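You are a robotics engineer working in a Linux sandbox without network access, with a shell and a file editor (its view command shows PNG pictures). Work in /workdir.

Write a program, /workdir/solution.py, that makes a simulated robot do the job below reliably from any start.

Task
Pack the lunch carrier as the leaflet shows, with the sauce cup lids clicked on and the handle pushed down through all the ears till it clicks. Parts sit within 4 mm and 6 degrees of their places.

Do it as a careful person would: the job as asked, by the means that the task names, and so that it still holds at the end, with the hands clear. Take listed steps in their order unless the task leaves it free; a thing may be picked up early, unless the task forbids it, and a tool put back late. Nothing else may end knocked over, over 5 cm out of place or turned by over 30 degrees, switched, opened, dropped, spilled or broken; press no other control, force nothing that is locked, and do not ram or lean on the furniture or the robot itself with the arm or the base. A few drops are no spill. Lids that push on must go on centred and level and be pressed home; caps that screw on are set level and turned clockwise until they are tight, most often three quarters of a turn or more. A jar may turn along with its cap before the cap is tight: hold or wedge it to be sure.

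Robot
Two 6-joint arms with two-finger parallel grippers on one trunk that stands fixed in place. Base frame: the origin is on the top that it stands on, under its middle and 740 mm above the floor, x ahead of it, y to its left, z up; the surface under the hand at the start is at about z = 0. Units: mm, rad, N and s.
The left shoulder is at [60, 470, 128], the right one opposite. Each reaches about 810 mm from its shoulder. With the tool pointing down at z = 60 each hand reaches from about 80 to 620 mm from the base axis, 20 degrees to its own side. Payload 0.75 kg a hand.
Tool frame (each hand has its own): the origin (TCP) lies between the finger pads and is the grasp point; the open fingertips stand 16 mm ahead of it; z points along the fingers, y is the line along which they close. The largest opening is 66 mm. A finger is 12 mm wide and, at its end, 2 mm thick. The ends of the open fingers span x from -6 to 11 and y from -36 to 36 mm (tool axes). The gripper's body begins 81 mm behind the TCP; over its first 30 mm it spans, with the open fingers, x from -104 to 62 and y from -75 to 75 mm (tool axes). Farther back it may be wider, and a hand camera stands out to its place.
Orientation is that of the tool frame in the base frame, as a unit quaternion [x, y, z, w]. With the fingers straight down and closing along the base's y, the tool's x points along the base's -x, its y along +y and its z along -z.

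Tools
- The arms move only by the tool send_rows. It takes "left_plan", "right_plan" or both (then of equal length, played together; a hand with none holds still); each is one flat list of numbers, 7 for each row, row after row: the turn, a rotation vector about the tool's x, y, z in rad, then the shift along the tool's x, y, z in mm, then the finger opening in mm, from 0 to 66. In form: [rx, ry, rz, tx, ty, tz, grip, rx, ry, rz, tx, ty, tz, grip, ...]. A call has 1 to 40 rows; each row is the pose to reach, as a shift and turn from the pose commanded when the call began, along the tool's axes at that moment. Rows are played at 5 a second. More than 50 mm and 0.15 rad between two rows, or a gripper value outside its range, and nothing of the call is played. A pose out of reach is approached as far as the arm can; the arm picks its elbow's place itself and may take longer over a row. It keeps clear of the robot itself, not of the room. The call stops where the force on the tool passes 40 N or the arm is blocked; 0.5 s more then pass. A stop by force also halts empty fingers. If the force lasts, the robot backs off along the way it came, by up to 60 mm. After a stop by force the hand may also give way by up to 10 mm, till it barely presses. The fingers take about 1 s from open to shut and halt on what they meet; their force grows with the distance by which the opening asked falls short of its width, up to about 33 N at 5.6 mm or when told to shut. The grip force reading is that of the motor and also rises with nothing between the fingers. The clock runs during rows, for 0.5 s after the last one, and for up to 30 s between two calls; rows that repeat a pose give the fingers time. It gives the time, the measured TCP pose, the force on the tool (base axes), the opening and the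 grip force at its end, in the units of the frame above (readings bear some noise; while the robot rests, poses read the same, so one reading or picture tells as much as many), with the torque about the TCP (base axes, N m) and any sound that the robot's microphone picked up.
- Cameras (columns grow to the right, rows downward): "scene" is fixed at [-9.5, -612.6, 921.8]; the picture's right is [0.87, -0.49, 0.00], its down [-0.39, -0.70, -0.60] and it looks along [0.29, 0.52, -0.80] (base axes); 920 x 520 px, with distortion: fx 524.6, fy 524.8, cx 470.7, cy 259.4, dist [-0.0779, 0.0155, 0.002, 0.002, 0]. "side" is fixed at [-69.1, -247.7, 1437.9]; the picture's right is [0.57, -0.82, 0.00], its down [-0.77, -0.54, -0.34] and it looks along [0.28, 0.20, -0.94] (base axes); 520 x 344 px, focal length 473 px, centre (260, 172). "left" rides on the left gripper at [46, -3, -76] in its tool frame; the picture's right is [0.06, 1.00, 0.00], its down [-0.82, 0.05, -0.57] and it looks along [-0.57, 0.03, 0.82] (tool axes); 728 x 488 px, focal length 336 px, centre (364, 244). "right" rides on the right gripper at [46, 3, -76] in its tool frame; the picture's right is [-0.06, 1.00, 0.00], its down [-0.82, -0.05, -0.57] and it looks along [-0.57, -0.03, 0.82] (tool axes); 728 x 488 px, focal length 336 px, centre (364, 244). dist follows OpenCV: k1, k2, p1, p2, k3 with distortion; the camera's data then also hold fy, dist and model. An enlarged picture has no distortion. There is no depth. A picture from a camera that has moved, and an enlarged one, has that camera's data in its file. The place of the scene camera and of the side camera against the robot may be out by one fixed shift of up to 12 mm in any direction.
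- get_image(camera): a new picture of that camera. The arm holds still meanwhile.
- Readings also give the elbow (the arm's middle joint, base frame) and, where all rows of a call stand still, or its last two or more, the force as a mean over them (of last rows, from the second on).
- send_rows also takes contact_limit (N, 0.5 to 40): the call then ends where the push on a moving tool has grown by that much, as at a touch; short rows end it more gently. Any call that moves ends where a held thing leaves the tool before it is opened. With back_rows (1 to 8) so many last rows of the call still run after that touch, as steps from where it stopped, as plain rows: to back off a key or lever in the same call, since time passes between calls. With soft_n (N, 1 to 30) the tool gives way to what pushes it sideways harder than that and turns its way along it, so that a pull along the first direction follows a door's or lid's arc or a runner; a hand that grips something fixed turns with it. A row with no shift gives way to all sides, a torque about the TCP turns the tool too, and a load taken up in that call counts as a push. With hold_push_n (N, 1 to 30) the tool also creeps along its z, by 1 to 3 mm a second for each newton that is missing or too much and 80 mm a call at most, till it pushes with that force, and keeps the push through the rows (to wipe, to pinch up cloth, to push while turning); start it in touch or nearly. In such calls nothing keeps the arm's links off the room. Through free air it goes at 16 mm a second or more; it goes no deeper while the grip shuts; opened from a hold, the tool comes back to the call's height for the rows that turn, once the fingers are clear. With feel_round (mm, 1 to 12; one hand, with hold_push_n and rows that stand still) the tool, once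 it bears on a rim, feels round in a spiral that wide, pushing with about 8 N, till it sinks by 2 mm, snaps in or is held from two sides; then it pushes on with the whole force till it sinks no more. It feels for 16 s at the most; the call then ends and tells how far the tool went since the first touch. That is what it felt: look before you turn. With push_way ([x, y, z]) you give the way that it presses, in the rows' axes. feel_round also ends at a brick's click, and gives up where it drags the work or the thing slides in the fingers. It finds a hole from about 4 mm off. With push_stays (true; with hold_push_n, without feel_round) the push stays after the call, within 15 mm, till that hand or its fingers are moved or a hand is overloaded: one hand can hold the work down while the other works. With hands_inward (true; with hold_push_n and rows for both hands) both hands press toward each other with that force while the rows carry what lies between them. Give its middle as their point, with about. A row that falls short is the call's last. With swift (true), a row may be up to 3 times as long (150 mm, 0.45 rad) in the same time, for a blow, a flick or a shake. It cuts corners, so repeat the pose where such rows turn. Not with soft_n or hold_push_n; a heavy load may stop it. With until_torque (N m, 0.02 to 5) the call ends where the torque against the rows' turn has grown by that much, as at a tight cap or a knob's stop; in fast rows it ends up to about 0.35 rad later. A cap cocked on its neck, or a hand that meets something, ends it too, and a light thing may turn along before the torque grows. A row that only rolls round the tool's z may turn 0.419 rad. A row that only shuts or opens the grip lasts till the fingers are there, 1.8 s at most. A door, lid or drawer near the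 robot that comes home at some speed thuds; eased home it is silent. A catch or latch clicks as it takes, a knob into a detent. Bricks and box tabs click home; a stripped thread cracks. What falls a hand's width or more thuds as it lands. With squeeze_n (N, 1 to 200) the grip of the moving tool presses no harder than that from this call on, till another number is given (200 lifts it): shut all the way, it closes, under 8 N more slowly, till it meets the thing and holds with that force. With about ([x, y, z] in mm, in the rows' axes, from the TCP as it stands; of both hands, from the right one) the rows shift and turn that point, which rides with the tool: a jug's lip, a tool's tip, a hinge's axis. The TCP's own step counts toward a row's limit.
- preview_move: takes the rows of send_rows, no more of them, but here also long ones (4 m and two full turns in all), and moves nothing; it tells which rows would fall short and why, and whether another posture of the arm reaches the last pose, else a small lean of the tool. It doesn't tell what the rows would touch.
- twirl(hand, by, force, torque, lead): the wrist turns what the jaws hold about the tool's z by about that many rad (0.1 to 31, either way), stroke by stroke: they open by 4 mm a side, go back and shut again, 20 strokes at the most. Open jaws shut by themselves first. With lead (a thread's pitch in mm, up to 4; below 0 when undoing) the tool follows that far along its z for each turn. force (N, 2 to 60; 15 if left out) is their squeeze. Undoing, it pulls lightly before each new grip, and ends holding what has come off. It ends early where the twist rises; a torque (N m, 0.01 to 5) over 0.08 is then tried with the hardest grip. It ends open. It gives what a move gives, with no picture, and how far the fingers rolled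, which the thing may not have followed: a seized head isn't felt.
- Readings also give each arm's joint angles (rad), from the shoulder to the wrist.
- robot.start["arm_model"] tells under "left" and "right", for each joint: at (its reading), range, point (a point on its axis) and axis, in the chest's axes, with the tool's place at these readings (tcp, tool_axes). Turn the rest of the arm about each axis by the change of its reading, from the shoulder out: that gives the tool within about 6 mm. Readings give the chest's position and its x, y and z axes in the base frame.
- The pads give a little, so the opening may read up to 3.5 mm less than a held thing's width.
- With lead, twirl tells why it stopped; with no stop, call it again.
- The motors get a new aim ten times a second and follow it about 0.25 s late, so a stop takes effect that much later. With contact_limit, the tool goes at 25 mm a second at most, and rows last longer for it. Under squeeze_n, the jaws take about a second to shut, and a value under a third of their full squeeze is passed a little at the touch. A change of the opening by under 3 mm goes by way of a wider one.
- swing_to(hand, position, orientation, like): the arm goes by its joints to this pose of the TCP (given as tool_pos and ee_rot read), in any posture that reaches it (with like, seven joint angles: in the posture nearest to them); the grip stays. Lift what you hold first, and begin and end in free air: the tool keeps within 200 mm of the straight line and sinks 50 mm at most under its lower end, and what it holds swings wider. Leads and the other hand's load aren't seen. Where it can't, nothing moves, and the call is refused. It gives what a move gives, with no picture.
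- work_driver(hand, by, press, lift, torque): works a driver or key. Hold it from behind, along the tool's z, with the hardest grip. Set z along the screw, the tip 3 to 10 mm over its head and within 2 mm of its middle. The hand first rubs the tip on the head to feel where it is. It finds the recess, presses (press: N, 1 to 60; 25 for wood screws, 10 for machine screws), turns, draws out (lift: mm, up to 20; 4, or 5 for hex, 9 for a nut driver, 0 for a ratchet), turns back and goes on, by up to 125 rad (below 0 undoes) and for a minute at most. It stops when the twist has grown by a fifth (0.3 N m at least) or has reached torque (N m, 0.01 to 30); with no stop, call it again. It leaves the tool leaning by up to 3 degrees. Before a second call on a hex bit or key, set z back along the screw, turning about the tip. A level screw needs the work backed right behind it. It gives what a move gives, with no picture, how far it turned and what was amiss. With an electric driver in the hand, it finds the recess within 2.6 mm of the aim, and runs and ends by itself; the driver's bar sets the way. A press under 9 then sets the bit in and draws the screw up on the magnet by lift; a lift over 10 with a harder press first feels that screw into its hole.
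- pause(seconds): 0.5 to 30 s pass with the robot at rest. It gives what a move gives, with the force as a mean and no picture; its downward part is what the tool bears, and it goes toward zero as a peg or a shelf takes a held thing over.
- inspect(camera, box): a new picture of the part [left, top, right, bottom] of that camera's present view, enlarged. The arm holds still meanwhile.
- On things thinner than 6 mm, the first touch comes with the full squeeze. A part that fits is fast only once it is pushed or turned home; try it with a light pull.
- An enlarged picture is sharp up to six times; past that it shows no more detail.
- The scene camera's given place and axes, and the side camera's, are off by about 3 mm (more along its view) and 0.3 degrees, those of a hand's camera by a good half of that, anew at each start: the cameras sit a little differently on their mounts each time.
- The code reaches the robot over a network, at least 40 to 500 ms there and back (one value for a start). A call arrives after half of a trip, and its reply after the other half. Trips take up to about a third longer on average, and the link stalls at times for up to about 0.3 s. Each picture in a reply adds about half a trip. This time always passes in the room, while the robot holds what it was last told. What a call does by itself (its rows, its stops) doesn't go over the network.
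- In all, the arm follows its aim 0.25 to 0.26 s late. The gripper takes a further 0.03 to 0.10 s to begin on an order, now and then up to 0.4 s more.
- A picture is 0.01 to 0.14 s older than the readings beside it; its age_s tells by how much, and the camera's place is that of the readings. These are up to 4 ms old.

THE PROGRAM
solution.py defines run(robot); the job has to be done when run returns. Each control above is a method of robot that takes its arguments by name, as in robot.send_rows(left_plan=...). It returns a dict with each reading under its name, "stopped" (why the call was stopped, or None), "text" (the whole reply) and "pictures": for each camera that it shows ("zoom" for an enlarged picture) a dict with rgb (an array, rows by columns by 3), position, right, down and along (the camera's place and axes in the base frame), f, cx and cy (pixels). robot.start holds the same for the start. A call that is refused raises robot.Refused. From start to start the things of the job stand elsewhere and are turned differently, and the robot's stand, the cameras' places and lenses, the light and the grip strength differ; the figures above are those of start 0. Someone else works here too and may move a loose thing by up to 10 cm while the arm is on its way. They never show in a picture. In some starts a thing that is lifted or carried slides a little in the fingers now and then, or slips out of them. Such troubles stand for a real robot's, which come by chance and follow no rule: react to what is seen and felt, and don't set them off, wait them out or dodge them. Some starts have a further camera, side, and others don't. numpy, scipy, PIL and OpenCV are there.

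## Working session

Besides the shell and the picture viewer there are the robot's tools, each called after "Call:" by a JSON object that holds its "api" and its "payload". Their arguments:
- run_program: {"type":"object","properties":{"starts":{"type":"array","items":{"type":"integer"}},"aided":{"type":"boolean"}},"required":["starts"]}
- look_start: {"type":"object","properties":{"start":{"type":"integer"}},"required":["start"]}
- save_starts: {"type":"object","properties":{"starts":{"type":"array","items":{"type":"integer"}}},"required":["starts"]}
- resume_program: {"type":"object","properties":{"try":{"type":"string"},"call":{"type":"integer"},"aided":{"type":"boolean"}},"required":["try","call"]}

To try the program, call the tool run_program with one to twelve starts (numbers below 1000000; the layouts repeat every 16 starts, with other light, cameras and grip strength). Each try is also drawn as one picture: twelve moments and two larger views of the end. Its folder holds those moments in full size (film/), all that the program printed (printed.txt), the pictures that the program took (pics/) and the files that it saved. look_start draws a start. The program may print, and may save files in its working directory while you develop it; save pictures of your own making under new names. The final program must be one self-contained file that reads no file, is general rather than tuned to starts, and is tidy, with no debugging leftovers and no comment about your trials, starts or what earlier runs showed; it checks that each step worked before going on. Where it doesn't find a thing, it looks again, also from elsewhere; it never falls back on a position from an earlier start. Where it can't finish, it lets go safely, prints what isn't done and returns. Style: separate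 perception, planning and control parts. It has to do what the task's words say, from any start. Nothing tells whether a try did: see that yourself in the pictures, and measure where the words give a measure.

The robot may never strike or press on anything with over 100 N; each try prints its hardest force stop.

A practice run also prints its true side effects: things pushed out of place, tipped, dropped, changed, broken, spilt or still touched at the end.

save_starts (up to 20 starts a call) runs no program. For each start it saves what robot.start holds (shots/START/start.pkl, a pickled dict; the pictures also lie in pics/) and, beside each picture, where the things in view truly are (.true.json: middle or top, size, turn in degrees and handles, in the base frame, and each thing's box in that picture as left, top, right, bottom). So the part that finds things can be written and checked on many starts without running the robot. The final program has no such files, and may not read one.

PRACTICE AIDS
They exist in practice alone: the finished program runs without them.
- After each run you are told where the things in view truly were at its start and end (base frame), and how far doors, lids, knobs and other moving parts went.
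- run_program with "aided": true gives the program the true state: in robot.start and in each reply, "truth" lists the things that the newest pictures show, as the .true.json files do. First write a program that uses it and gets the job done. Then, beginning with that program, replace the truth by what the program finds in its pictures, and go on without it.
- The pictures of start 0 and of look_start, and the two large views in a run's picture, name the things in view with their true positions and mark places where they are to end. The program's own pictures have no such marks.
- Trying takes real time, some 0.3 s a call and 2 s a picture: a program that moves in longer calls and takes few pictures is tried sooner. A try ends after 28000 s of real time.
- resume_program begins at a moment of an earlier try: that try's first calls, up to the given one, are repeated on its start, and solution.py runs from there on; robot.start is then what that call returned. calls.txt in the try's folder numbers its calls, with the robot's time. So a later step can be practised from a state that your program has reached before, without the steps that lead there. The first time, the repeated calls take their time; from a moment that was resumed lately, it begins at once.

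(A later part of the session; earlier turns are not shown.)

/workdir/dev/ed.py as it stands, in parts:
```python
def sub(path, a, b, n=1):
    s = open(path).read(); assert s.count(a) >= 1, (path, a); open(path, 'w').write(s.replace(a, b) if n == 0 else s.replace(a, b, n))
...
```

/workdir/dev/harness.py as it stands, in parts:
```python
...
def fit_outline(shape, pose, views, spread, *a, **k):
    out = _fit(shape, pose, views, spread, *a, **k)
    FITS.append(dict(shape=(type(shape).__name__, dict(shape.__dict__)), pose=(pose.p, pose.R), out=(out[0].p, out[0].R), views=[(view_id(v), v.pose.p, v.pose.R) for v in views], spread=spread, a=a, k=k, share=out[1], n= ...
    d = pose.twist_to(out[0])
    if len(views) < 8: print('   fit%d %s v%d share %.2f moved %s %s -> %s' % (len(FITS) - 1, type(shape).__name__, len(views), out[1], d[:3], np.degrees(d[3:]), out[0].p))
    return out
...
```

```bash
cd /workdir && cat src/35_scene.py src/40_plan.py
```

```text
def find_leaflet(views):
    """The middle of the leaflet's foot, with x pointing away from the robot, or None."""
    chart = Map(views, (480, 700, -550, 550), 0.0, 4.0)
    pale, (x, y), best = chart.tone("pale"), chart.offsets(210), (0.35, None)
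    for turn in np.radians(np.arange(-24, 25, 3)):
        beyond = np.where(abs(y * np.cos(turn) - x * np.sin(turn)) < 205, x * np.cos(turn) + y * np.sin(turn), 99)
        score = chart.mean(pale, abs(beyond - 12) < 12, 0.8) - chart.mean(pale, abs(beyond + 12) < 12, 0.5)
        if score.max() > best[0]:
            best = score.max(), Pose.flat(chart.grid.reshape(-1, 3)[score.argmax()], turn)
    return best[1]


class Part:
    """A thing of the job: where it belongs, and where it stands or how it sits in a hand.

    It is packed from when it enters the carrier, even if it is still held."""

    def __init__(self, name, shape, base=None, seat=(0, 0, 0), turn=0.0, packed_shape=None, tin=None):
        self.name, self.shapes = name, (shape, packed_shape or shape)
        self.base, self.seat, self.tin = base, Pose.flat(seat, turn), tin
        self.pose = self.grip = self.arm = self.cover = None
        self.packed = self.clicked = self.askew = False
        self.tries = 0

    @property
    def shape(self):
        return self.shapes[self.packed]

    @property
    def place(self):
        """Where it belongs; a lid that has clicked takes its cup along to the cup's place."""
        if self.base is None:
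            return self.seat
        return (self.base.place if self.clicked and self.tin else self.base.pose) @ self.seat

    def sits(self, slack):
        """Whether it is in its place; a slack of 1 allows as much as the task does."""
        if self.cover and self.cover.clicked:
            return True
        if not self.packed or self.grip or self.askew or self.shape.clicks and not self.clicked:
            return False
        turn = 0.0 if self.shape.round else abs(wrap(self.pose.yaw - self.place.yaw, np.pi))
        return not self.base or gap(self.pose, self.place) < 4 * slack and np.degrees(turn) < (6 if self.tin else 3) * slack

    @property
    def done(self):
        given_up = self.tries >= 5 and self.packed and not self.grip and self.clicked == self.shape.clicks
        return given_up or self.sits(0.7 if self.tries < 3 else 0.9)

    def sight(self, views):
        return [view.into(self.tin) for view in views] if self.packed and self.tin else views

    def in_sight(self, views):
        """Whether enough of the outline is in sight to tell where the part is."""
        return sum(edge.match(self.pose, view, 3.0)[1] for view in self.sight(views)
                   for edge in self.shape.outline(self.pose.inv @ view.pose.p)) > 32

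    def refit(self, views, guess=None, least=0.45):
        """Refines the pose of the standing part; tells whether the pictures show it there."""
        spread = (4, 4, 1e-3, 1e-4, 1e-4, 1e-4 if self.shape.round else 0.06)
        guess = self.shape.rest(guess or self.pose, views)
        pose, share, covariance = fit_outline(self.shape, guess, self.sight(views), spread)
        if share < least or covariance[0, 0] + covariance[1, 1] > 1.5 ** 2:
            return False
        before = (self.pose or pose).yaw
        self.pose = Pose.flat(pose.p, before + (0 if self.shape.round else wrap(pose.yaw - before, np.pi)))
        return True

    def refit_grip(self, views):
        """Refines how the part sits in the hand, from pictures told in the tool's frame."""
        best = (0.35, None)
        for doubt, reaches, cost in ((0.1, (1.5, 1.5), 0.0), (1, (5, 2.5, 1.5), 0.04), (3, (14, 8, 5, 2.5, 1.5), 0.12)):
            if best[0] < 0.9 - cost:
                spread = doubt * np.array([3, 1.5, 3, 0.05, 0.08, 0.02])
                grip, share, _ = fit_outline(self.shape, self.grip, views, spread, reaches)
                if share - cost > best[0]:
                    best = share - cost, grip
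        self.grip = best[1] or self.grip
        return best[1] is not None

    def find_legs(self, views):
        """Finds how the whole handle sits in the hand, from pictures told in the tool's frame."""
        top, whole = self.shapes
        grip = fit_outline(top, self.grip, views, (4, 4, 4, 1e-3, 1e-3, 1e-3), (8, 4, 2))[0]
        grip, share, _ = fit_outline(whole, whole.swing(grip, views), views, (3, 3, 3, 0.03, 0.03, 0.03), (2.5, 1.5, 1))
        if share < 0.45:
            raise Trouble("the legs of the handle are not to be seen")
        self.grip = grip


class Scene:
    """All the parts, as the leaflet arranges them, and what else stands on the table."""

    def __init__(self):
        on_top = UP * Tin.PITCH
        teal = Part("teal tin", Tin("teal"), seat=(220, 0, 0))
        cream = Part("cream tin", Tin("pale"), teal, on_top)
        yellow = Part("yellow tin", Tin("yellow", divided=False), cream, on_top)
        cups = [Part("sauce cup", Cup(), teal, (0, y, Tin.FLOOR), np.pi / 2, PackedCup(), teal) for y in (28.3, -28.3)]
        for cup in cups:
            cup.cover = Part("sauce cup lid", CupLid(), cup, UP * CupLid.SEAT, tin=teal)
        cup_lids = [cup.cover for cup in cups]
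        rolls = [Part("spring roll", Roll(), cream, (0, y, Tin.FLOOR), 0.0, PackedRoll(), cream) for y in (24, -24)]
        self.lid = Part("tin lid", TinLid(), yellow, on_top)
        self.handle = Part("carrier handle", Handle(), yellow, UP * Handle.SEAT - 2 * on_top, 0.0, WholeHandle())
        self.tins = [teal, cream, yellow]
        self.in_order = [teal, *cups, *cup_lids, cream, *rolls, yellow, self.lid, self.handle]
        self.parts = [teal, yellow, cream, self.handle, self.lid, *cup_lids, *cups, *rolls]
        self.leaflet = self.holder = None

    @property
    def top(self):
        """The highest tin of the carrier."""
        return self.tins[max(sum(tin.packed and not tin.grip for tin in self.tins) - 1, 0)]

    @property
    def crown(self):
        """The carrier's highest tin, or its lid once that is on."""
        return self.lid if self.lid.packed and not self.lid.grip else self.top

    @property
    def work_level(self):
        return self.top.pose if self.top.packed and not self.top.grip else self.top.seat

    def to_do(self):
        return [part for part in self.in_order[self.in_order.index(self.crown):] if not part.done]

    def doubtful(self):
        return [part for part in self.in_order if part.packed and not part.sits(1.0)]

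    def missing(self):
        return [part for part in self.parts if part.pose is None]

    def columns(self, without=()):
        """Upright cylinders round all that stands on the table, as rows of x, y, top and radius."""
        bodies = [(part.pose, part.shape.columns()) for part in self.parts
                  if part.pose and not part.grip and part not in without]
        if self.holder:
            bodies.append((self.holder, np.array([[x, 0, 50, 42] for x in np.linspace(-60, 60, 5)])))
        return np.vstack([np.zeros((0, 4))] + [np.c_[pose @ rows[:, :3], rows[:, 3]] for pose, rows in bodies])

    def search(self, part, views, area=WORK_AREA):
        """Looks for the part in an area, leaving out the places of other parts."""
        shape, views = part.shape, part.sight(views)
        others = self.columns([other for other in self.parts if other is part or part.packed and other.name != part.name])
        for _, pose in candidates(shape, views, area, part.pose.p[2] if part.packed else shape.foot):
            if (np.hypot(*(others[:, :2] - pose.p[:2]).T) < others[:, 3] + 8).any() and part is not self.handle:
                continue
            if part.pose is None and part in self.tins and shape.likeness(pose, views) < 0.12:
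                continue
            pose = fit_outline(shape, pose, views, (5, 5, 0.1, 1e-4, 1e-4, 0.1), (8.0, 4.0))[0]
            if part.refit(views, shape.turn(pose, views)):
                return True
        return False

    def follow(self, part, views):
        """Finds the part again, at its place or as far off as somebody may have moved it."""
        (x, y), reach = part.pose.p[:2], 35 if part.packed and part.tin else 140
        return part.refit(views) or self.search(part, views, (x - reach, x + reach, y - reach, y + reach))

    def find(self, part, views):
        """Like follow, but a part that is not seen counts as missing."""
        if not self.follow(part, views):
            if not any(other.base is part and other.packed for other in self.parts) and not part.clicked:
                part.pose, part.packed = None, False
            raise Trouble(f"the {part.name} is not to be seen")

    def refresh(self, views):
        for part in self.parts:
            if part.pose and not part.packed and not part.grip:
                self.follow(part, views)

    def survey(self, views):
        self.leaflet = self.leaflet or find_leaflet(views[4:])
        self.refresh(views)
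        for part in self.missing():
            if self.search(part, views) and part is self.handle:
                self.holder = part.pose.raised(-part.pose.p[2])

    def follow_carrier(self, views):
        """Finds the carrier again, and what lies open in its highest tin."""
        crown = self.crown
        before = crown.pose
        self.find(crown, views)
        standing = [part for part in self.in_order if part.packed and not part.grip and part is not crown]
        if gap(before, crown.pose) < 3 or crown is self.tins[0]:
            for part in standing:
                part.pose = crown.pose @ before.inv @ part.pose
        for part in standing:
            if part.tin is crown and part.cover not in standing and part.in_sight(views):
                self.find(part, views)
                if part.clicked:
                    part.base.pose = part.pose @ part.seat.inv

    def check_level(self, views):
        """Notes whether the highest tin or the lid rides on the rim below instead of sitting in it."""
        crown = self.crown
        pose = fit_outline(crown.shape, crown.pose, views, (3, 3, 3, 0.05, 0.05, 1e-3))[0]
        crown.askew = bool(crown.base) and pose.tilt > 0.025 and pose.p[2] > crown.pose.p[2] + 0.7

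    def check_handle(self, views):
        """Notes whether the handle stands upright and at its full depth."""
        handle = self.handle
        pose, share, _ = fit_outline(handle.shape, handle.place, views, (2, 2, 3, 0.02, 0.02, 0.02), (2.5, 1.5))
        handle.pose = handle.place

    def search_carrier(self, part, views):
        """Looks for a lost part at its place."""
        part.pose, part.packed = part.place, True
        if part is self.handle or not self.follow(part, views) or gap(part.pose, part.place) > 35:
            part.pose, part.packed = None, False

# ======================================================================================
# Planning
# ======================================================================================

class Grasp:
    """How a kind of part is held: the tool's pose in the part's frame, and the fingers' figures."""

    PAD_MIDDLE = 2.5

    def __init__(self, tips, width, opening, weight, release=7.0, squeeze=200.0, lean=0.0):
        self.tool = pointing(tips, 0.0, lean, np.pi / 2) @ Pose((-self.PAD_MIDDLE, 0, -TIP))
        self.width, self.opening, self.weight = width, opening, weight
        self.release, self.squeeze = release, squeeze

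    def fits(self, width):
        """Whether fingers that halt at this width hold the part."""
        return max(self.width - 6, 0.5) < width < self.width + 3


def grasp_of(part):
    shape, cramped = part.shapes[0], part.packed
    if isinstance(shape, Tin) and shape.divided:
        return Grasp((0, 0, 26), 2, 10, 2.0, 8) if cramped else Grasp((0, 0, 22), 2, 20, 2.0, 14)
    if isinstance(shape, Tin):
        return Grasp((0, Tin.RIM, 33), 3, 18, 2.5, 12)
    if isinstance(shape, Cup):
        return Grasp((0, 0, 22), 43, 52 if cramped else 62, 0.4, squeeze=CUP_SQUEEZE)
    if isinstance(shape, CupLid):
        return Grasp((0, 0, 4.5), 50, 58 if cramped else 66, 0.1)
    if isinstance(shape, Roll):
        return Grasp((0, 0, 18.5), 28, 34, 0.3, 4, 6) if cramped else Grasp((0, 0, 9.5), 30, 50, 0.3, 4, 12)
    if isinstance(shape, TinLid):
        return Grasp((0, 0, 19), 24, 50, 1.0, 20)
    lean = 0.6
    return Grasp((0, 13 * np.sin(lean), shape.level - 13 * np.cos(lean)), 18, 50, 1.2, 25, lean=lean)


CUP_SQUEEZE = 7


class Planner:
    """Chooses grasps, places and ways that keep the arms clear of everything."""

    BODY = np.array([(x, y, z) for x in np.linspace(-104, 70, 7) for y in np.linspace(-75, 75, 6) for z in (-78, -140)])
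    ENOUGH = 25.0
    # Poses of the left hand, mirrored for the right: place, heading of the camera, lean and its heading.
    SURVEY = [((300, 330, 280), 90, 0, 0), ((340, 300, 290), 0, 12, 0), ((130, 240, 290), 0, 12, 90),
              ((280, 165, 290), -90, 0, 0), ((380, 150, 290), -165, 22, -45)]
    SURVEY_SHIFTS = [(0, 0, 0), (30, 60, -35), (-25, 110, -20)]

    def __init__(self, scene, arms):
        self.scene, self.arms, self.surveys = scene, arms, 0
        feet = [(*arm.chain.shoulder[:2], top, radius) for arm in arms for top, radius in ((18, 115), (150, 72))]
        self.fixed = np.array([(0, 0, 2000, 28), (0, 0, 90, 55), *feet], float)

    def room(self, points, without=()):
        """How far each point is from the nearest obstacle."""
        columns = np.vstack([self.fixed, self.scene.columns(without)])
        beside = np.linalg.norm(points[:, None, :2] - columns[:, :2], axis=-1) - columns[:, 3]
        room = np.maximum(beside, points[:, 2:] - columns[:, 2]).min(1)
        if self.scene.leaflet:
            x, y, z = (self.scene.leaflet.inv @ points).T
            room = np.minimum(room, np.max([abs(y) - 240, z - 270, 0.45 * z - 0.89 * x], 0))
        return room

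    def clearance(self, arm, q, opening, without=()):
        """The least room round the hand, the forearm and what the hand holds."""
        tool, (elbow, wrist) = arm.model.tool(q), arm.chain.frames(q)[1][[2, 4]]
        points = [self.BODY, *finger_points(opening)] + ([arm.held.grip @ arm.held.shape.hull()] if arm.held else [])
        return min(self.room(tool @ np.vstack(points), without).min(),
                   self.room(np.linspace(wrist, elbow, 8)[:5], without).min() - 40)

    def best(self, arm, poses, opening, without=()):
        """The index of the pose that the arm takes most safely."""
        def merit(pose):
            q = arm.model.joints(pose)
            if q is None:
                return -np.inf
            return (min(self.clearance(arm, q, opening, without), 35) - 2 * abs(q[5])
                    - 100 * max(0.3 - arm.chain.margin(q), 0) - 50 * (arm.model.joints(pose.raised(75)) is None))

        merits = [merit(pose) for pose in poses]
        if max(merits) == -np.inf:
            raise Trouble(f"the {arm.side} arm does not reach that far")
        return int(np.argmax(merits))

    def face(self, arm, part):
        """Turns the part's frame, as far as its symmetry allows, to where it is best gripped."""
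        if part.packed:
            return
        grasp = grasp_of(part)
        frames = [part.pose.turned(a) for a in np.radians(np.arange(0, 360, 15 if part.shape.round else 180))]
        part.pose = frames[self.best(arm, [frame @ grasp.tool for frame in frames], grasp.opening, [part])]

    def turn_seat(self, arm, height):
        """Turns the held part's place, as far as its symmetry allows, to where the arm reaches it best."""
        part = arm.held
        turns = np.radians(np.arange(0, 360, 30 if part is self.scene.lid else 180))
        poses = [part.place.turned(turn).raised(height) @ part.grip.inv for turn in turns]
        part.seat = part.seat.turned(turns[self.best(arm, poses, arm.width)])

    def arm_for(self, part):
        if part.packed:
            return part.arm
        return min(self.arms, key=lambda arm: np.hypot(*(part.pose.p - arm.chain.shoulder)[:2]))

    def survey_poses(self):
        """Poses for both hands from which they see the table, other ones at each call."""
        shift = self.SURVEY_SHIFTS[self.surveys % len(self.SURVEY_SHIFTS)]
        self.surveys += 1
        return [[pointing(np.add(place, shift) * (1, arm.outward, 1), *np.radians(angles) * (arm.outward, 1, arm.outward))
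                 for arm in self.arms] for place, *angles in self.SURVEY]

    def over_work(self, arm):
        """A pose from which the hand's camera sees into the carrier."""
        over = pointing(self.scene.work_level.p, arm.pose.yaw + np.pi) @ Pose((20, 0, 0))
        return next((pose for pose in map(over.raised, range(190, 90, -15)) if arm.model.joints(pose) is not None), arm.pose)

    def overlook(self, arm, part):
        """A pose above the grasp from which the hand's camera sees the whole part."""
        grasp = part.pose @ grasp_of(part).tool
        over = Pose(np.r_[part.pose.p[:2], grasp.p[2]], grasp.R) @ Pose((0.35 * part.shape.radius, 0, 0))
        poses = [over.raised(height) for height in np.arange(45 + 2 * part.shape.radius, 40, -15.0)]
        return next((pose for pose in poses if arm.model.joints(pose) is not None), grasp.raised(50))

    def lookout(self, arm):
        """A pose out of the other arm's way from which the hand's camera sees the work."""
        place = self.scene.work_level.p * (1, 1, 0.8) + (10, 345 * arm.outward, 255)
        return pointing(place, -arm.outward * np.pi / 2, 0.26)

    def side_lookouts(self, arm):
        """Poses from which the hand's camera sees the handle over the carrier; the last faces its broad side."""
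        carrier = self.scene.tins[0].pose
        sides = carrier.yaw + np.pi / 2 * np.sign(arm.outward * np.cos(carrier.yaw)) + arm.outward * np.array([0.7, -0.45, 0.15])
        return [pointing(carrier.p + 320 * heading(side) + 320 * UP, side + np.pi, 0.5) for side in sides]

    def is_free(self, spot):
        return self.room(spot.p[None] - 99 * UP)[0] > Tin.radius + 10

    def work_spot(self, tin):
        """A free place for the carrier that both arms reach well, turned for the arm that sets the handle."""
        places = level_grid((150, 340, -110, 90), 0, 5.0).reshape(-1, 3)
        setter = self.arm_for(self.scene.handle)
        cost = 4 * np.maximum(Tin.radius + 45 - self.room(places + 5 * UP - 99 * UP, [tin]), 0)
        cost += 0.1 * np.linalg.norm(places - tin.pose.p, axis=1) + 2 * np.maximum(200 - np.linalg.norm(places, axis=1), 0)
        for arm in self.arms:
            far = np.linalg.norm((places - arm.chain.shoulder)[:, :2], axis=1)
            cost += 0.05 * np.maximum(far - 480, 0) ** 2
        place = places[cost.argmin()]
        return Pose.flat(place, np.arctan2(*(place - setter.chain.shoulder)[1::-1]) - np.pi / 2)

    def route(self, arm, goal):
        """Legs of joint angles that lead to the goal: up and in, across, then out and down."""
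        end = arm.model.joints(goal)
        if end is None:
            raise Trouble(f"the {arm.side} arm does not reach that far")
        start, opening = arm.pose, max(arm.width, arm.opening)
        enough = min([self.ENOUGH] + [self.clearance(arm, q, opening) - 3 for q in (arm.q, end)])

        def drawn_in(pose, height, reach):
            out = (pose.p - arm.chain.shoulder) * (1, 1, 0)
            return Pose(pose.p - unit(out) * max(np.linalg.norm(out) - reach, 0), pose.R).raised(max(height - pose.p[2], 0))

        def length(stops):
            return np.linalg.norm(np.diff([pose.p for pose in (start, *stops, goal)], axis=0), axis=1).sum()

        lowest, best = min(start.p[2], goal.p[2]), (-np.inf, None)
        ways = [(drawn_in(start, height, reach), drawn_in(goal, height, reach))
                for height in np.arange(lowest, max(lowest, 380) + 1, 35) for reach in (999, 430, 340, 250)]
        for first, second in sorted(ways, key=length):
            if arm.model.joints(first) is None or arm.model.joints(second) is None:
                continue
            up, down = arm.line(first), arm.line(second, end)[::-1] + [end]
            across = list(np.linspace(up[-1], down[0], 3 + int(abs((down[0] - up[-1]) * (20, 20, 15, 8, 8, 5)).max())))
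            room = min(self.clearance(arm, q, opening) for q in up + across + down)
            if room > best[0]:
                best = room, [up, across, down]
            if room >= enough:
                break
        if best[0] < min(enough, 5):
            raise Trouble(f"the {arm.side} arm finds no clear way")
        return best[1]
```

```bash
cd /workdir && cat src/50_control.py
```

```text
# ======================================================================================
# Control
# ======================================================================================

class Arm:
    """Moves one soft arm to true poses, allowing for its joints' sag and friction."""

    STIFFNESS = np.array([43.0, 265.0, 227.0, 78.0, 37.0, 10.0])
    FINEST = np.array([0.6, 0.8, 0.8, 1.2, 1.2, 2.5]) / 1000

    def __init__(self, robot, side):
        self.robot, self.side = robot, side
        start = robot.start
        self.chain = Chain(start["arm_model"][side], np.array(start["chest position"]))
        self.outward = np.sign(self.chain.shoulder[1])
        self.opening, self.load, self.heard = OPEN, 0.0, ""
        self.held = self.partner = self.view = None
        self.surprise = np.zeros((3, 6))
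        self.take(start)
        self.model = Calibration(self.chain, self.chain.tool(self.q).inv @ View(start["pictures"][side]).pose)
        self.aim = self.q - self._lag(self.q, np.zeros(6, int))

    def take(self, reply):
        """Joins the pose and joint readings of a reply into one set of joint angles."""
        q = np.array(reply[self.side + "_joint angles"])[Chain.JOINTS]
        read = Pose(reply[self.side + "_tool_pos"], Rotation.from_quat(reply[self.side + "_ee_rot"]).as_matrix())
        tool, J = self.chain.jacobian(q)
        gain = J.T / np.r_[[0.1] * 3, [0.001] * 3] ** 2
        self.q = q + np.linalg.solve(gain @ J + np.eye(6) / 0.0006 ** 2, gain @ tool.twist_to(read))
        self.width = reply[self.side + "_width"]

    @property
    def pose(self):
        return self.model.tool(self.q)

    @property
    def goal(self):
        """The pose at which the held part is in its place."""
        return self.held.place @ self.held.grip.inv

    @property
    def heard_click(self):
        return "snap" in self.heard or "click" in self.heard

    @property
    def heard_slip(self):
        return "left the tool" in self.heard

    def _give(self, q, newtons, point=(0, 0, 0)):
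        """How far the joints give way under a downward force at a point of the tool."""
        tool, points, axes = self.chain.frames(q)
        return newtons * (axes * np.cross(UP, tool @ point - points)).sum(1) / 1000 / self.STIFFNESS

    def _lag(self, q, way):
        """Where the joints come to rest against their aim after moving this way (-1, 0 or 1 each)."""
        friction = np.array([5.0, 4.5 + 1.3 * abs(self.chain.weight_torques(q)[1]), 7.5, 3.0, 4.0, 5.0]) / 1000
        sag = np.array([0, 1, 1, 0, 0, 0]) * (0.004 + friction)
        return sag - way * friction + self._give(q, self.load) + self.surprise[way, np.arange(6)]

    def aims_along(self, legs, pace=1.0):
        """Aims that lead smoothly along legs (lists of joint angles), and the way each joint goes last."""
        aims, last, lag, way = [], self.q, self.q - self.aim, np.zeros(6, int)
        for number, leg in enumerate(legs):
            path = np.array([last, *leg])
            tools = [self.chain.tool(q) for q in path]
            twists = [a.twist_to(b) for a, b in zip(tools, tools[1:])]
            run = np.cumsum([0] + [1e-6 + max(np.linalg.norm(t[:3]), 320 * np.linalg.norm(t[3:])) for t in twists])
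            if run[-1] < 1 and (aims or number < len(legs) - 1):
                continue
            count = int(max(4 + np.sqrt(run[-1]) / pace, 2 + run[-1] / 26))
            moving = np.ptp(path, axis=0) > self.FINEST
            for share in np.sin(np.linspace(0, np.pi / 2, count + 1)[1:]) ** 2:
                q = np.where(moving, [np.interp(share * run[-1], run, angles) for angles in path.T], last)
                way = np.where(moving, np.sign(q - last), way).astype(int)
                lag = lag + 0.4 * moving * (self._lag(q, way) - lag)
                aims.append(q - lag)
                last = q
        return aims, way

    def adapt(self, goal, way, before):
        """Learns from where a free move ended."""
        miss = (self.q - goal) * (way != 0)
        stuck = (way != 0) & ((self.q - before) * way < 0.3 * abs(goal - before))
        miss = np.clip(0.7 * miss - 0.001 * way * stuck, -0.006, 0.006)
        self.surprise += 0.4 * miss
        self.surprise[way, np.arange(6)] += 0.6 * miss
        self.surprise = np.clip(self.surprise, -0.025, 0.025)

    def rows(self, aims):
        origin = self.chain.tool(self.aim).inv
        steps = [origin @ self.chain.tool(aim) for aim in aims]
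        return [float(v) for step in steps for v in (*rotvec(step.R), *step.p, self.opening)]

    def stopped_at(self, aims):
        """The aim that holds after a stop: the one on the way that lies nearest to the tool."""
        tool = self.chain.tool(self.q)
        on_the_way = np.vstack([np.linspace(a, b, 12) for a, b in zip([self.aim, *aims], aims)])
        return min(on_the_way, key=lambda aim: np.linalg.norm(self.chain.tool(aim).twist_to(tool) * (1, 1, 1, 50, 50, 50)))

    def line(self, goal, start=None):
        """Joint angles along the straight way to a pose."""
        path = [self.q if start is None else start]
        start = self.model.tool(path[0])
        twist = start.twist_to(goal)
        count = 1 + int(max(np.linalg.norm(twist[:3]) / 15, np.linalg.norm(twist[3:]) / 0.12))
        for i in range(count):
            path.append(self.model.joints(start.moved(twist * (i + 1) / count), path[-1]))
            if path[-1] is None:
                raise Trouble(f"the {self.side} arm does not reach that far")
        return path[1:]

    def go(self, *goals, pace=1.0, free=True):
        """Moves in straight lines through poses; free tells that nothing is touched."""
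        legs = [self.line(goals[0])]
        for goal in goals[1:]:
            legs.append(self.line(goal, legs[-1][-1]))
        follow({self: legs}, pace, free)

    def miss(self, goal, point=(0, 0, 0)):
        """How far a point of the tool is from where it would be at the goal."""
        return self.pose @ point - goal @ point

    def aside(self, goal):
        """How far the tool, or the foot of what it holds, is beside where it would be at the goal."""
        points = self.held.grip @ self.held.shape.feet() if self.held else np.zeros((1, 3))
        return np.hypot(*self.miss(goal, points)[:, :2].T).max()

    def settle(self, goal, within=0.8, tries=6):
        """Comes down to a pose, again and again till it ends near enough."""
        for _ in range(tries):
            self.go(*([goal] if self.miss(goal)[2] > 5 else [goal.raised(9), goal]))
            if self.aside(goal) < within:
                return

    def sink_to(self, goal):
        """Goes straight down to the height of a pose, touching what is in the way."""
        self.go(self.pose.raised(-self.miss(goal)[2]), free=False)

    def press(self, newtons, point=(0, 0, 0)):
        """Presses down harder by so much with a point of the tool."""
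        give = self._give(self.q, newtons, point)
        play({self: [self.aim + give * share for share in (*np.linspace(0, 1, 4 + int(abs(newtons) / 3))[1:], 1)]})

    def grip(self, opening, squeeze=200.0):
        self.opening = min(opening, OPEN)
        play({self: [self.aim] * 2}, squeeze_n=squeeze)

    def withdraw(self, opening):
        """Opens the fingers that far and draws them back; they open fully in the next move."""
        self.load = 0.0
        self.grip(opening)
        self.go(self.pose.backed(45))
        self.opening = OPEN

    def look(self, table):
        """A picture of the hand's camera with its true pose, which also refines the calibration."""
        reply = self.robot.pause(seconds=0.5)
        self.take(reply)
        self.partner.take(reply)
        view = self._view(self.robot.get_image(camera=self.side)["pictures"][self.side])
        covariance = table.register(view, self.model.expect_camera(self.q)[1])
        if covariance is not None:
            self.model.learn(self.q, view.pose, covariance)
        view.pose = self.pose @ self.model.mount()
        if view.wood is None:
            view.wood = table.wood
        self.view = view
        return view

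    def look_closely(self, points):
        """An enlarged picture of what lies at these points."""
        box = self.view.within(self.view.pose @ (self.pose @ self.model.mount()).inv).box_around(points)
        return self._view(self.robot.inspect(camera=self.side, box=box)["pictures"]["zoom"])

    def _view(self, picture):
        view = View(picture)
        view.pose, view.wood = self.pose @ self.model.mount(), self.view and self.view.wood
        view.hide_fingers(self.pose, self.width)
        return view


def play(aims, **options):
    """Plays rows for one or both arms together; aims maps each arm to its list."""
    length = max(len(own) for own in aims.values())
    first = next(iter(aims))
    for start in range(0, length, 40):
        part = {arm: (own + own[-1:] * (length - len(own)))[start:start + 40] for arm, own in aims.items()}
        reply = first.robot.send_rows(**{arm.side + "_plan": arm.rows(own) for arm, own in part.items()}, **options)
        for arm in (first, first.partner):
            arm.take(reply)
        for arm, own in part.items():
            arm.aim = arm.q if "now the measured one" in reply["text"] else (
                arm.stopped_at(own) if reply["stopped"] else own[-1])
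            arm.heard += reply["text"]
        if reply["stopped"]:
            raise Trouble(reply["stopped"])


def follow(legs, pace=1.0, free=True):
    """Leads one or both arms along their ways; legs maps each arm to its lists of joint angles."""
    plans = {arm: (arm.q, *arm.aims_along(own, pace)) for arm, own in legs.items()}
    play({arm: aims for arm, (_, aims, _) in plans.items()})
    if free:
        for arm, (before, _, way) in plans.items():
            arm.adapt(legs[arm][-1][-1], way, before)
```

```bash
cd /workdir && cat src/60_job.py; cat dev/harness.py; cat dev/mk.sh
```

```text
# ======================================================================================
# The job
# ======================================================================================

class Job:
    """Packs the carrier part by part, and repeats what did not work."""

    MOST_TROUBLES = 14

    def __init__(self, robot):
        self.robot = robot
        self.arms = left, right = Arm(robot, "left"), Arm(robot, "right")
        left.partner, right.partner = right, left
        self.scene = Scene()
        self.planner = Planner(self.scene, self.arms)
        self.whole_scene = View(robot.start["pictures"]["scene"])
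        self.table = None
        self.troubles, self.troubled = 0, False

    def work(self):
        while self.scene.to_do() or self.troubled:
            self.advance()
        self.stand_clear()

    def advance(self):
        """Takes the next step."""
        try:
            if self.troubled:
                self.recover()
                self.troubled = False
            elif self.scene.missing():
                self.survey()
            else:
                self.pack(self.scene.to_do()[0])
        except (Trouble, self.robot.Refused) as trouble:
            self.troubles, self.troubled = self.troubles + 1, True
            if self.troubles > self.MOST_TROUBLES:
                raise
            print(f"Trying again: {trouble}")

    def recover(self):
        """Frees the hands, and looks at the carrier if a hand was near it."""
        for arm in self.arms:
            part = arm.held
            self.free_hand(arm)
            if self.scene.top.packed and gap(arm.pose, self.scene.top.pose) < 130:
                self.look_over_work(arm, part if part and part.pose is None else None)

    def stand_clear(self):
        for action in (self.free_hand, self.stand_by):
            for arm in self.arms:
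                try:
                    action(arm)
                except (Trouble, self.robot.Refused) as trouble:
                    print(f"The {arm.side} hand may not be clear: {trouble}")

    # Looking

    def scene_view(self, points):
        view = View(self.robot.inspect(camera="scene", box=self.whole_scene.box_around(points))["pictures"]["zoom"])
        if self.table:
            view.pose, view.wood = self.table.camera, self.table.wood
        return view

    def survey(self):
        """Looks over the whole table, each time from other places."""
        views = [self.scene_view([(x, y + side, 0) for x in (30, 600) for side in (-150, 150)])
                 for y in (-420, -140, 140, 420)]
        if self.table is None:
            self.table = Table(views)
            self.whole_scene.pose = self.table.camera
        views += [arm.look(self.table) for arm in self.arms]
        for poses in self.planner.survey_poses():
            follow({arm: self.planner.route(arm, pose) for arm, pose in zip(self.arms, poses)}, pace=1.5)
            views += [arm.look(self.table) for arm in self.arms]
        self.scene.survey(views)
        if self.scene.missing():
            raise Trouble("not to be seen: " + ", ".join(part.name for part in self.scene.missing()))

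    def look_at_work(self, arm):
        """Pictures of the carrier from the working hand and from the other one.

        They tell how a held part sits in the hand, and are given with that part blanked out."""
        part, top = arm.held, self.scene.top
        around = self.scene.work_level @ np.vstack([Edge.circle(85, z, "", 12).points for z in (10, 65)])
        if part:
            around = np.vstack([around, arm.pose @ part.grip @ (1.15 * part.shape.hull())])
        views = [arm.look(self.table), arm.partner.look_closely(around)]
        views[1].hide_fingers(arm.pose, arm.width)
        if part:
            telling = views[1:] if part is self.scene.handle else views
            if not part.refit_grip([view.within(arm.pose) for view in part.sight(telling)]) and part.tries < 2:
                raise Trouble(f"the {part.name} is not to be seen in the hand")
            for view in views:
                view.hide(arm.pose @ part.grip @ part.shape.hull())
        return views

    def look_over_work(self, arm, lost=None):
        """Looks straight into the carrier, where a lost part may have fallen too."""
        self.travel(arm, self.planner.over_work(arm))
        views = self.look_at_work(arm)
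        self.scene.follow_carrier(views)
        self.scene.check_level(views)
        if lost:
            self.scene.search_carrier(lost, views)

    def measure_handle(self, arm):
        """Has the other hand look at the held handle and the carrier from three sides."""
        handle, views = arm.held, []
        around = np.vstack([arm.pose @ handle.grip @ (1.1 * handle.shape.hull()), self.scene.lid.pose @ self.scene.lid.shape.hull()])
        for pose in self.planner.side_lookouts(arm.partner):
            self.travel(arm.partner, pose)
            arm.partner.look(self.table)
            views.append(arm.partner.look_closely(np.vstack([around, around - 15 * UP])))
            views[-1].hide_fingers(arm.pose, arm.width)
        handle.find_legs([view.within(arm.pose) for view in views])
        self.scene.follow_carrier(views)

    # Moving

    def travel(self, arm, goal):
        follow({arm: self.planner.route(arm, goal)}, pace=0.9 if arm.held else 1.7)

    def stand_by(self, arm):
        """Takes the hand out of the way, to where it watches the work."""
        lookout = self.planner.lookout(arm)
        if self.table and np.linalg.norm(arm.miss(lookout, (-100, 0, 0))) > 30:
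            self.travel(arm, lookout)
            arm.look(self.table)

    def take_hold(self, part):
        """Closes the nearer hand on the part, and gives that arm."""
        arm, grasp = self.planner.arm_for(part), grasp_of(part)
        self.stand_by(arm.partner)
        depth = part.shape.height - (grasp.tool @ (0, 0, TIP))[2]
        for _ in range(4):
            self.planner.face(arm, part)
            before = part.pose
            self.travel(arm, self.planner.overlook(arm, part))
            views = [arm.look(self.table)]
            self.scene.find(part, views)
            if gap(before, part.pose) < 10 and abs(wrap(before.yaw - part.pose.yaw)) < 0.2:
                arm.go((part.pose @ grasp.tool).backed(depth + 25), pace=1.7)
                views.append(arm.look(self.table))
                if part.refit(views[1:], least=0.3) and part.refit(views, least=0.3):
                    break
        else:
            raise Trouble(f"the {part.name} does not stay where it is seen")
        goal, arm.opening = part.pose @ grasp.tool, grasp.opening
        arm.settle(goal.backed(depth + 5), 2.0)
        arm.go(goal)
        for _ in range(3):
            if 1.5 < abs(arm.miss(goal)[2]) < 6:
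                arm.go(goal.backed(9), goal)
        if arm.miss(goal)[2] >= 6:
            raise Trouble(f"the fingers do not get round the {part.name}")
        arm.grip(0.0, grasp.squeeze)
        if not grasp.fits(arm.width):
            raise Trouble(f"the fingers did not close on the {part.name}")
        seen, part.grip = arm.pose.inv @ part.pose, grasp.tool.inv
        part.grip.p[::2] = seen.p[::2]
        arm.held, arm.load, arm.heard, part.arm = part, grasp.weight, "", arm
        return arm

    def carry(self, arm, height):
        """Carries the held part over its place, turned as it suits the arm."""
        arm.go(arm.pose.raised(75 if arm.held is self.scene.handle else 45))
        self.planner.turn_seat(arm, height)
        self.travel(arm, arm.goal.raised(height))

    def bring(self, arm, height):
        """Carries the held part over its place, and makes sure that all is ready for it."""
        part = arm.held
        self.carry(arm, height)
        views = self.look_at_work(arm)
        if part.base:
            self.scene.follow_carrier(views)
        else:
            self.scene.refresh([arm.partner.look(self.table), views[0]])
        if self.scene.to_do()[0] is not part or not part.base and not self.planner.is_free(part.place):
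            raise Trouble(f"the place of the {part.name} is not ready")
        part.packed = True

    def home_in(self, arm, height, within):
        """Holds the part close over its place, till a fresh look agrees."""
        for slack in (0.4, 0.6, 1.0, 1.5):
            arm.settle(arm.goal.raised(height), within)
            self.look_at_work(arm)
            if arm.aside(arm.goal) < within + slack:
                return
        raise Trouble(f"the {arm.held.name} does not come over its place")

    def press_home(self, arm, most):
        """Presses the held part down, no harder than it takes to click."""
        part, pressed = arm.held, 0
        while not arm.heard_click and pressed < most:
            arm.press(4, part.grip.p)
            pressed += 4
        part.clicked = arm.heard_click
        if pressed:
            arm.press(-pressed, part.grip.p)

    def let_go(self, arm):
        part, pose = arm.held, arm.pose @ arm.held.grip
        level = part.place if part.packed else part.pose
        part.pose, part.grip, arm.held = Pose.flat(np.r_[pose.p[:2], level.p[2]], pose.yaw), None, None
        arm.withdraw(arm.width + grasp_of(part).release)

    def free_hand(self, arm):
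        """Sets down what the hand still holds, and takes the fingers out of the way."""
        part = arm.held
        if part and (arm.heard_slip or not grasp_of(part).fits(arm.width)):
            part.grip = arm.held = None
            if not part.packed:
                part.pose = None
        if arm.held:
            if not part.packed:
                self.travel(arm, (part.pose @ part.grip.inv).raised(60))
                arm.settle((part.pose @ part.grip.inv).raised(45), 2.0)
            arm.sink_to((part.place if part.packed else part.pose) @ part.grip.inv)
            self.let_go(arm)
        elif arm.opening < OPEN or self.planner.clearance(arm, arm.q, OPEN) < 10:
            arm.withdraw(max(arm.opening, arm.width + 6))

    # The steps

    def pack(self, part):
        if part is self.scene.tins[0]:
            part.seat = self.planner.work_spot(part)
        arm = self.take_hold(part)
        part.tries += 1
        ways = {Cup: self.put_in, Roll: self.put_in, CupLid: self.click_on, Handle: self.push_in}
        ways.get(type(part.shapes[0]), self.stack)(arm)
        self.let_go(arm)
        if part is self.scene.handle:
            self.scene.check_handle(self.look_at_work(arm)[1:])
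        else:
            self.look_over_work(arm)

    def stack(self, arm):
        part = arm.held
        if not part.packed:
            self.bring(arm, 35 if part is self.scene.lid else 60)
        self.home_in(arm, 10, 1.0 if part.base else 4.0)
        arm.sink_to(arm.goal.raised(-3))

    def put_in(self, arm):
        """Sets a part into a tin, or lets it go just above the floor where the fingers have no room."""
        part = arm.held
        if not part.packed:
            self.bring(arm, 65)
            arm.settle(arm.goal.raised(48), 2.0)
        tips = (part.base.pose.inv @ arm.goal @ (0, 0, TIP))[2]
        height = 0.0 if part.shape.round else Tin.DIVIDER - 7 - tips
        self.home_in(arm, height + 9, 1.1)
        arm.sink_to(arm.goal.raised(height))

    def click_on(self, arm):
        """Presses a lid on its cup; then shifts both to the cup's place if they have strayed."""
        lid = arm.held
        if not lid.packed:
            self.bring(arm, 55)
        for attempt in range(4):
            if lid.clicked:
                break
            if attempt:
                arm.go(arm.goal.raised(55))
                self.scene.follow_carrier(self.look_at_work(arm))
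            arm.settle(arm.goal.raised(26), 2.0)
            self.home_in(arm, 12, 0.8)
            arm.sink_to(arm.goal.raised(-1))
            self.press_home(arm, 12 + 4 * attempt)
        if not lid.clicked:
            raise Trouble(f"the {lid.name} does not click")
        for _ in range(3):
            if arm.aside(arm.goal) > 1.4:
                arm.settle(arm.goal.raised(7), 0.9)
                arm.sink_to(arm.goal)

    def push_in(self, arm):
        """Leads the handle's legs down through the ears, tin by tin, till they click."""
        handle, tins = arm.held, self.scene.tins
        ears = [tin.pose.p[2] + Tin.EAR - handle.place.p[2] for tin in reversed(tins)]
        if handle.packed:
            arm.go(arm.goal.raised(ears[0] + 28))
        else:
            self.carry(arm, ears[0] + 28)
        self.measure_handle(arm)
        self.home_in(arm, ears[0] + 18, 1.2)
        for ear in ears:
            self.thread(arm, ear)
            handle.packed = True
        arm.go(arm.goal, free=False)
        self.press_home(arm, 28)
        if not handle.clicked:
            raise Trouble(f"the {handle.name} does not click")

    def thread(self, arm, height):
        """Gets the handle's tips into the pair of ears at this height above its place."""
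        for attempt, shift in enumerate((0, 0, 1, -1, 2, -2)):
            if attempt:
                arm.go(arm.pose.raised(8))
                if attempt % 2:
                    self.measure_handle(arm)
            goal = arm.held.place @ Pose((shift, 0, height)) @ arm.held.grip.inv
            arm.settle(goal.raised(4), 0.9 if attempt or not arm.held.packed else 2.5)
            arm.sink_to(goal.raised(-10))
            if arm.miss(goal)[2] < -6:
                return
        raise Trouble("the handle does not go through the ears")


def run(robot):
    job = Job(robot)
    try:
        job.work()
    except Exception as trouble:
        job.stand_clear()
        print(f"Stopped: {trouble}. Not done: " + ", ".join(part.name for part in job.scene.to_do()) + ".")
    for part in job.scene.doubtful():
        print(f"The {part.name} may not sit right.")
import pickle, time, traceback, os, io
np.set_printoptions(suppress=True, linewidth=200, precision=1)
import builtins
def print(*a):
    with open('log.txt', 'a') as f: builtins.print(*a, file=f)
    if str(a[0]).startswith(('Trying', 'Stopped', 'The ')): builtins.print(str(a[0])[:150])
class Spy:
    def __init__(s, robot):
        s._r = robot; s.start = robot.start; s.Refused = robot.Refused; s.n = 0; s.log = []; s.truth = robot.start.get('truth'); s.t = 0; s.last = None
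    def __getattr__(s, name):
        f = getattr(s._r, name)
        def call(**kw):
            s.n += 1
            r = f(**kw); d = dict(r); d.pop('pictures', None)
            s.log.append((s.n, name, kw, d)); s.t = r.get('time', s.t)
            if 'time' in r: s.last = r
            if r.get('pictures') and r.get('truth'): s.truth = r['truth']
            odd = [l for l in r['text'].split('\n') if l and not l.startswith(('time', 'left_', 'right_', 'chest', 'left joints', 'right joints', 'truth'))]
            if odd and not r.get('pictures'): print('   #%d' % s.n, ' | '.join(odd)[:300])
            return r
        return call
SPY = None; VIEWS = []; FITS = []
def P(p): return '%s yaw %.1f tilt %s' % (p.p, np.degrees(p.yaw), np.degrees(p.R[:2, 2]))
def view_id(v):
    if not hasattr(v.tones, 'ident') and '_id' not in v.tones:
        v.tones['_id'] = len(VIEWS)
        VIEWS.append(dict(rgb=cv2.imencode('.png', v.rgb)[1].ravel(), f=v.focal, c=v.centre, p=v.pose.p, R=v.pose.R, free=cv2.imencode('.png', v.free)[1].ravel(), wood=v.wood, n=SPY.n, truth=SPY.truth))
    return v.tones['_id']
_fit = fit_outline
def fit_outline(shape, pose, views, spread, *a, **k):
    out = _fit(shape, pose, views, spread, *a, **k)
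    FITS.append(dict(shape=(type(shape).__name__, dict(shape.__dict__)), pose=(pose.p, pose.R), out=(out[0].p, out[0].R), views=[(view_id(v), v.pose.p, v.pose.R) for v in views], spread=spread, a=a, k=k, share=out[1], n=SPY.n))
    d = pose.twist_to(out[0])
    if len(views) < 8: print('   fit%d %s v%d share %.2f moved %s %s -> %s' % (len(FITS) - 1, type(shape).__name__, len(views), out[1], d[:3], np.degrees(d[3:]), out[0].p))
    return out
def traced(cls, name, after):
    f = getattr(cls, name)
    def g(self, *a, **k):
        r = f(self, *a, **k); after(self, r, *a, **k); return r
    setattr(cls, name, g)
def held(arm):
    if not arm.held: return ''
    tr = ' '.join('%s%s/%d/%d' % (t['name'][:2], [int(c) for c in t['centre']], t['yaw'], t['tilt']) for t in (SPY.last.get('truth') or []) if t['name'].endswith('tin') or t['name'] == 'carrier handle') if 'handle' in arm.held.name else ''
    return ' held ' + P(arm.held.place.inv @ arm.pose @ arm.held.grip) + ' F %s ' % SPY.last[arm.side + '_wrist_force'] + tr
traced(Arm, 'go', lambda s, r, *g, **k: print('   go #%d miss %s%s' % (SPY.n, s.miss(g[-1]), held(s))))
traced(Arm, 'grip', lambda s, r, *a, **k: print('   grip #%d %s width %.1f force %.1f' % (SPY.n, s.side, s.width, SPY.last[s.side + '_grip_force'])))
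traced(Arm, 'press', lambda s, r, *a, **k: print('   press #%d %.0f %s' % (SPY.n, a[0], held(s))))
_learn = Calibration.learn; LEARN = []
def learn(s, q, cam, cov):
    d = s.expect_camera(q)[0].twist_to(cam); LEARN.append((s.chain.shoulder[1] > 0, q, cam.p, cam.R, cov, d, SPY.n)); _learn(s, q, cam, cov)
Calibration.learn = learn
class Pk(pickle.Pickler):
    def persistent_id(s, o):
        if isinstance(o, Spy): return 'robot'
        if isinstance(o, type) and globals().get(o.__name__) is o and o.__module__ == Pose.__module__: return o.__name__
class Un(pickle.Unpickler):
    def persistent_load(s, i): return SPY if i == 'robot' else G[i]
G = dict(globals())
def report(job):
    tr = SPY.truth or []
    base = [t for t in tr if t['name'] == job.scene.top.name]
    if base:
        B = Pose.flat(base[0]['centre'][:2] + [0], np.radians(base[0]['yaw']))
        print('  TRUE', '; '.join('%s %s yaw %.0f tilt %s' % (t['name'], B.inv @ t['centre'], np.degrees(wrap(np.radians(t['yaw']) - B.yaw, np.pi)), t.get('tilt')) for t in tr if np.hypot(*(B.inv @ t['centre'])[:2]) < 70))
    B = job.scene.top.pose.raised(-job.scene.top.pose.p[2])
    print('  SEEN', '; '.join('%s %s yaw %.1f' % (p.name, (B.inv @ p.pose).p, np.degrees(wrap(p.pose.yaw - B.yaw, np.pi))) for p in job.scene.parts if p.packed))
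_advance = Job.advance; _run = run
class Enough(BaseException): pass
def advance(job):
    job.count = i = getattr(job, 'count', -1) + 1
    for a in job.arms:
        if a.view: a.view.tones = {}
    Pk(open('state%d.pkl' % SPY.n, 'wb')).dump((job, SPY.n))
    todo = job.scene.to_do(); k = job.scene.in_order.index(todo[0]) + 1 if todo else 0
    what = 'recover' if job.troubled else 'survey' if job.scene.missing() else '%d %s' % (k, todo[0].name)
    if k > LAST and what[0].isdigit(): raise Enough
    print('STEP %s after call %d t=%.0f cpu %.0f' % (what, SPY.n, SPY.t, time.process_time())); STEPS.append(what.split()[0][:3])
    _advance(job)
    if job.scene.top.pose: report(job)
Job.advance = advance; STEPS = []
def trouble_init(s, *a):
    Exception.__init__(s, *a); print('   TROUBLE', a, [f.name for f in traceback.extract_stack()[-7:-1]])
Trouble.__init__ = trouble_init
_work = Job.work
def work(job):
    try: _work(job)
    except Exception: print(traceback.format_exc()); raise
Job.work = work
def run(robot):
    global SPY, Job
    SPY = Spy(robot); t0 = time.time()
    try:
        if RESUME:
            job, SPY.n = Un(open('/workdir/runs/%s/state%d.pkl' % RESUME, 'rb')).load()
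            Job.__init__ = lambda s, r: s.__dict__.update(job.__dict__)
        _run(SPY)
    except Enough: pass
    finally:
        builtins.print(' '.join(STEPS), '| calls', SPY.n, 'real', int(time.time() - t0))
        pickle.dump(dict(log=SPY.log, views=VIEWS, fits=FITS, learn=LEARN), open('log.pkl', 'wb'))
import sys
#!/bin/bash
# mk.sh [last step] [run dir] [first step] [extra file]
cd /workdir; cat src/[0-6]*.py dev/harness.py $4 > solution.py
echo "LAST = ${1:-99}" >> solution.py
if [ -n "$2" ] && [ "$2" != "-" ]; then echo "RESUME = ('$2', $3)" >> solution.py; else echo "RESUME = None" >> solution.py; fi
python3 -c "import runpy; runpy.run_path('solution.py')"
```

```bash
cd /workdir && cat dev/ed.py && python3 - <<'E'
import sys; sys.path.insert(0,'dev')
from ed import *
sub(S,'''        best = (0.35, None)
        for doubt''','''        best, shape = (0.35, None), self.shapes[self.packed or isinstance(self.shape, Handle)]
        for doubt''')
sub(S,"grip, share, _ = fit_outline(self.shape, self.grip, views, spread, reaches)","grip, share, _ = fit_outline(shape, self.grip, views, spread, reaches)")
E
dev/mk.sh
```

```text
def sub(path, a, b, n=1):
    s = open(path).read(); assert s.count(a) >= 1, (path, a); open(path, 'w').write(s.replace(a, b) if n == 0 else s.replace(a, b, n))
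def between(path, a, b, new):
    s = open(path).read(); i = s.index(a); j = s.index(b, i + 1) if b else len(s); open(path, 'w').write(s[:i] + new + s[j:])
G, T, PT, S, PL, C, J = ['src/%s.py' % n for n in '10_geometry 20_table 30_parts 35_scene 40_plan 50_control 60_job'.split()]
```

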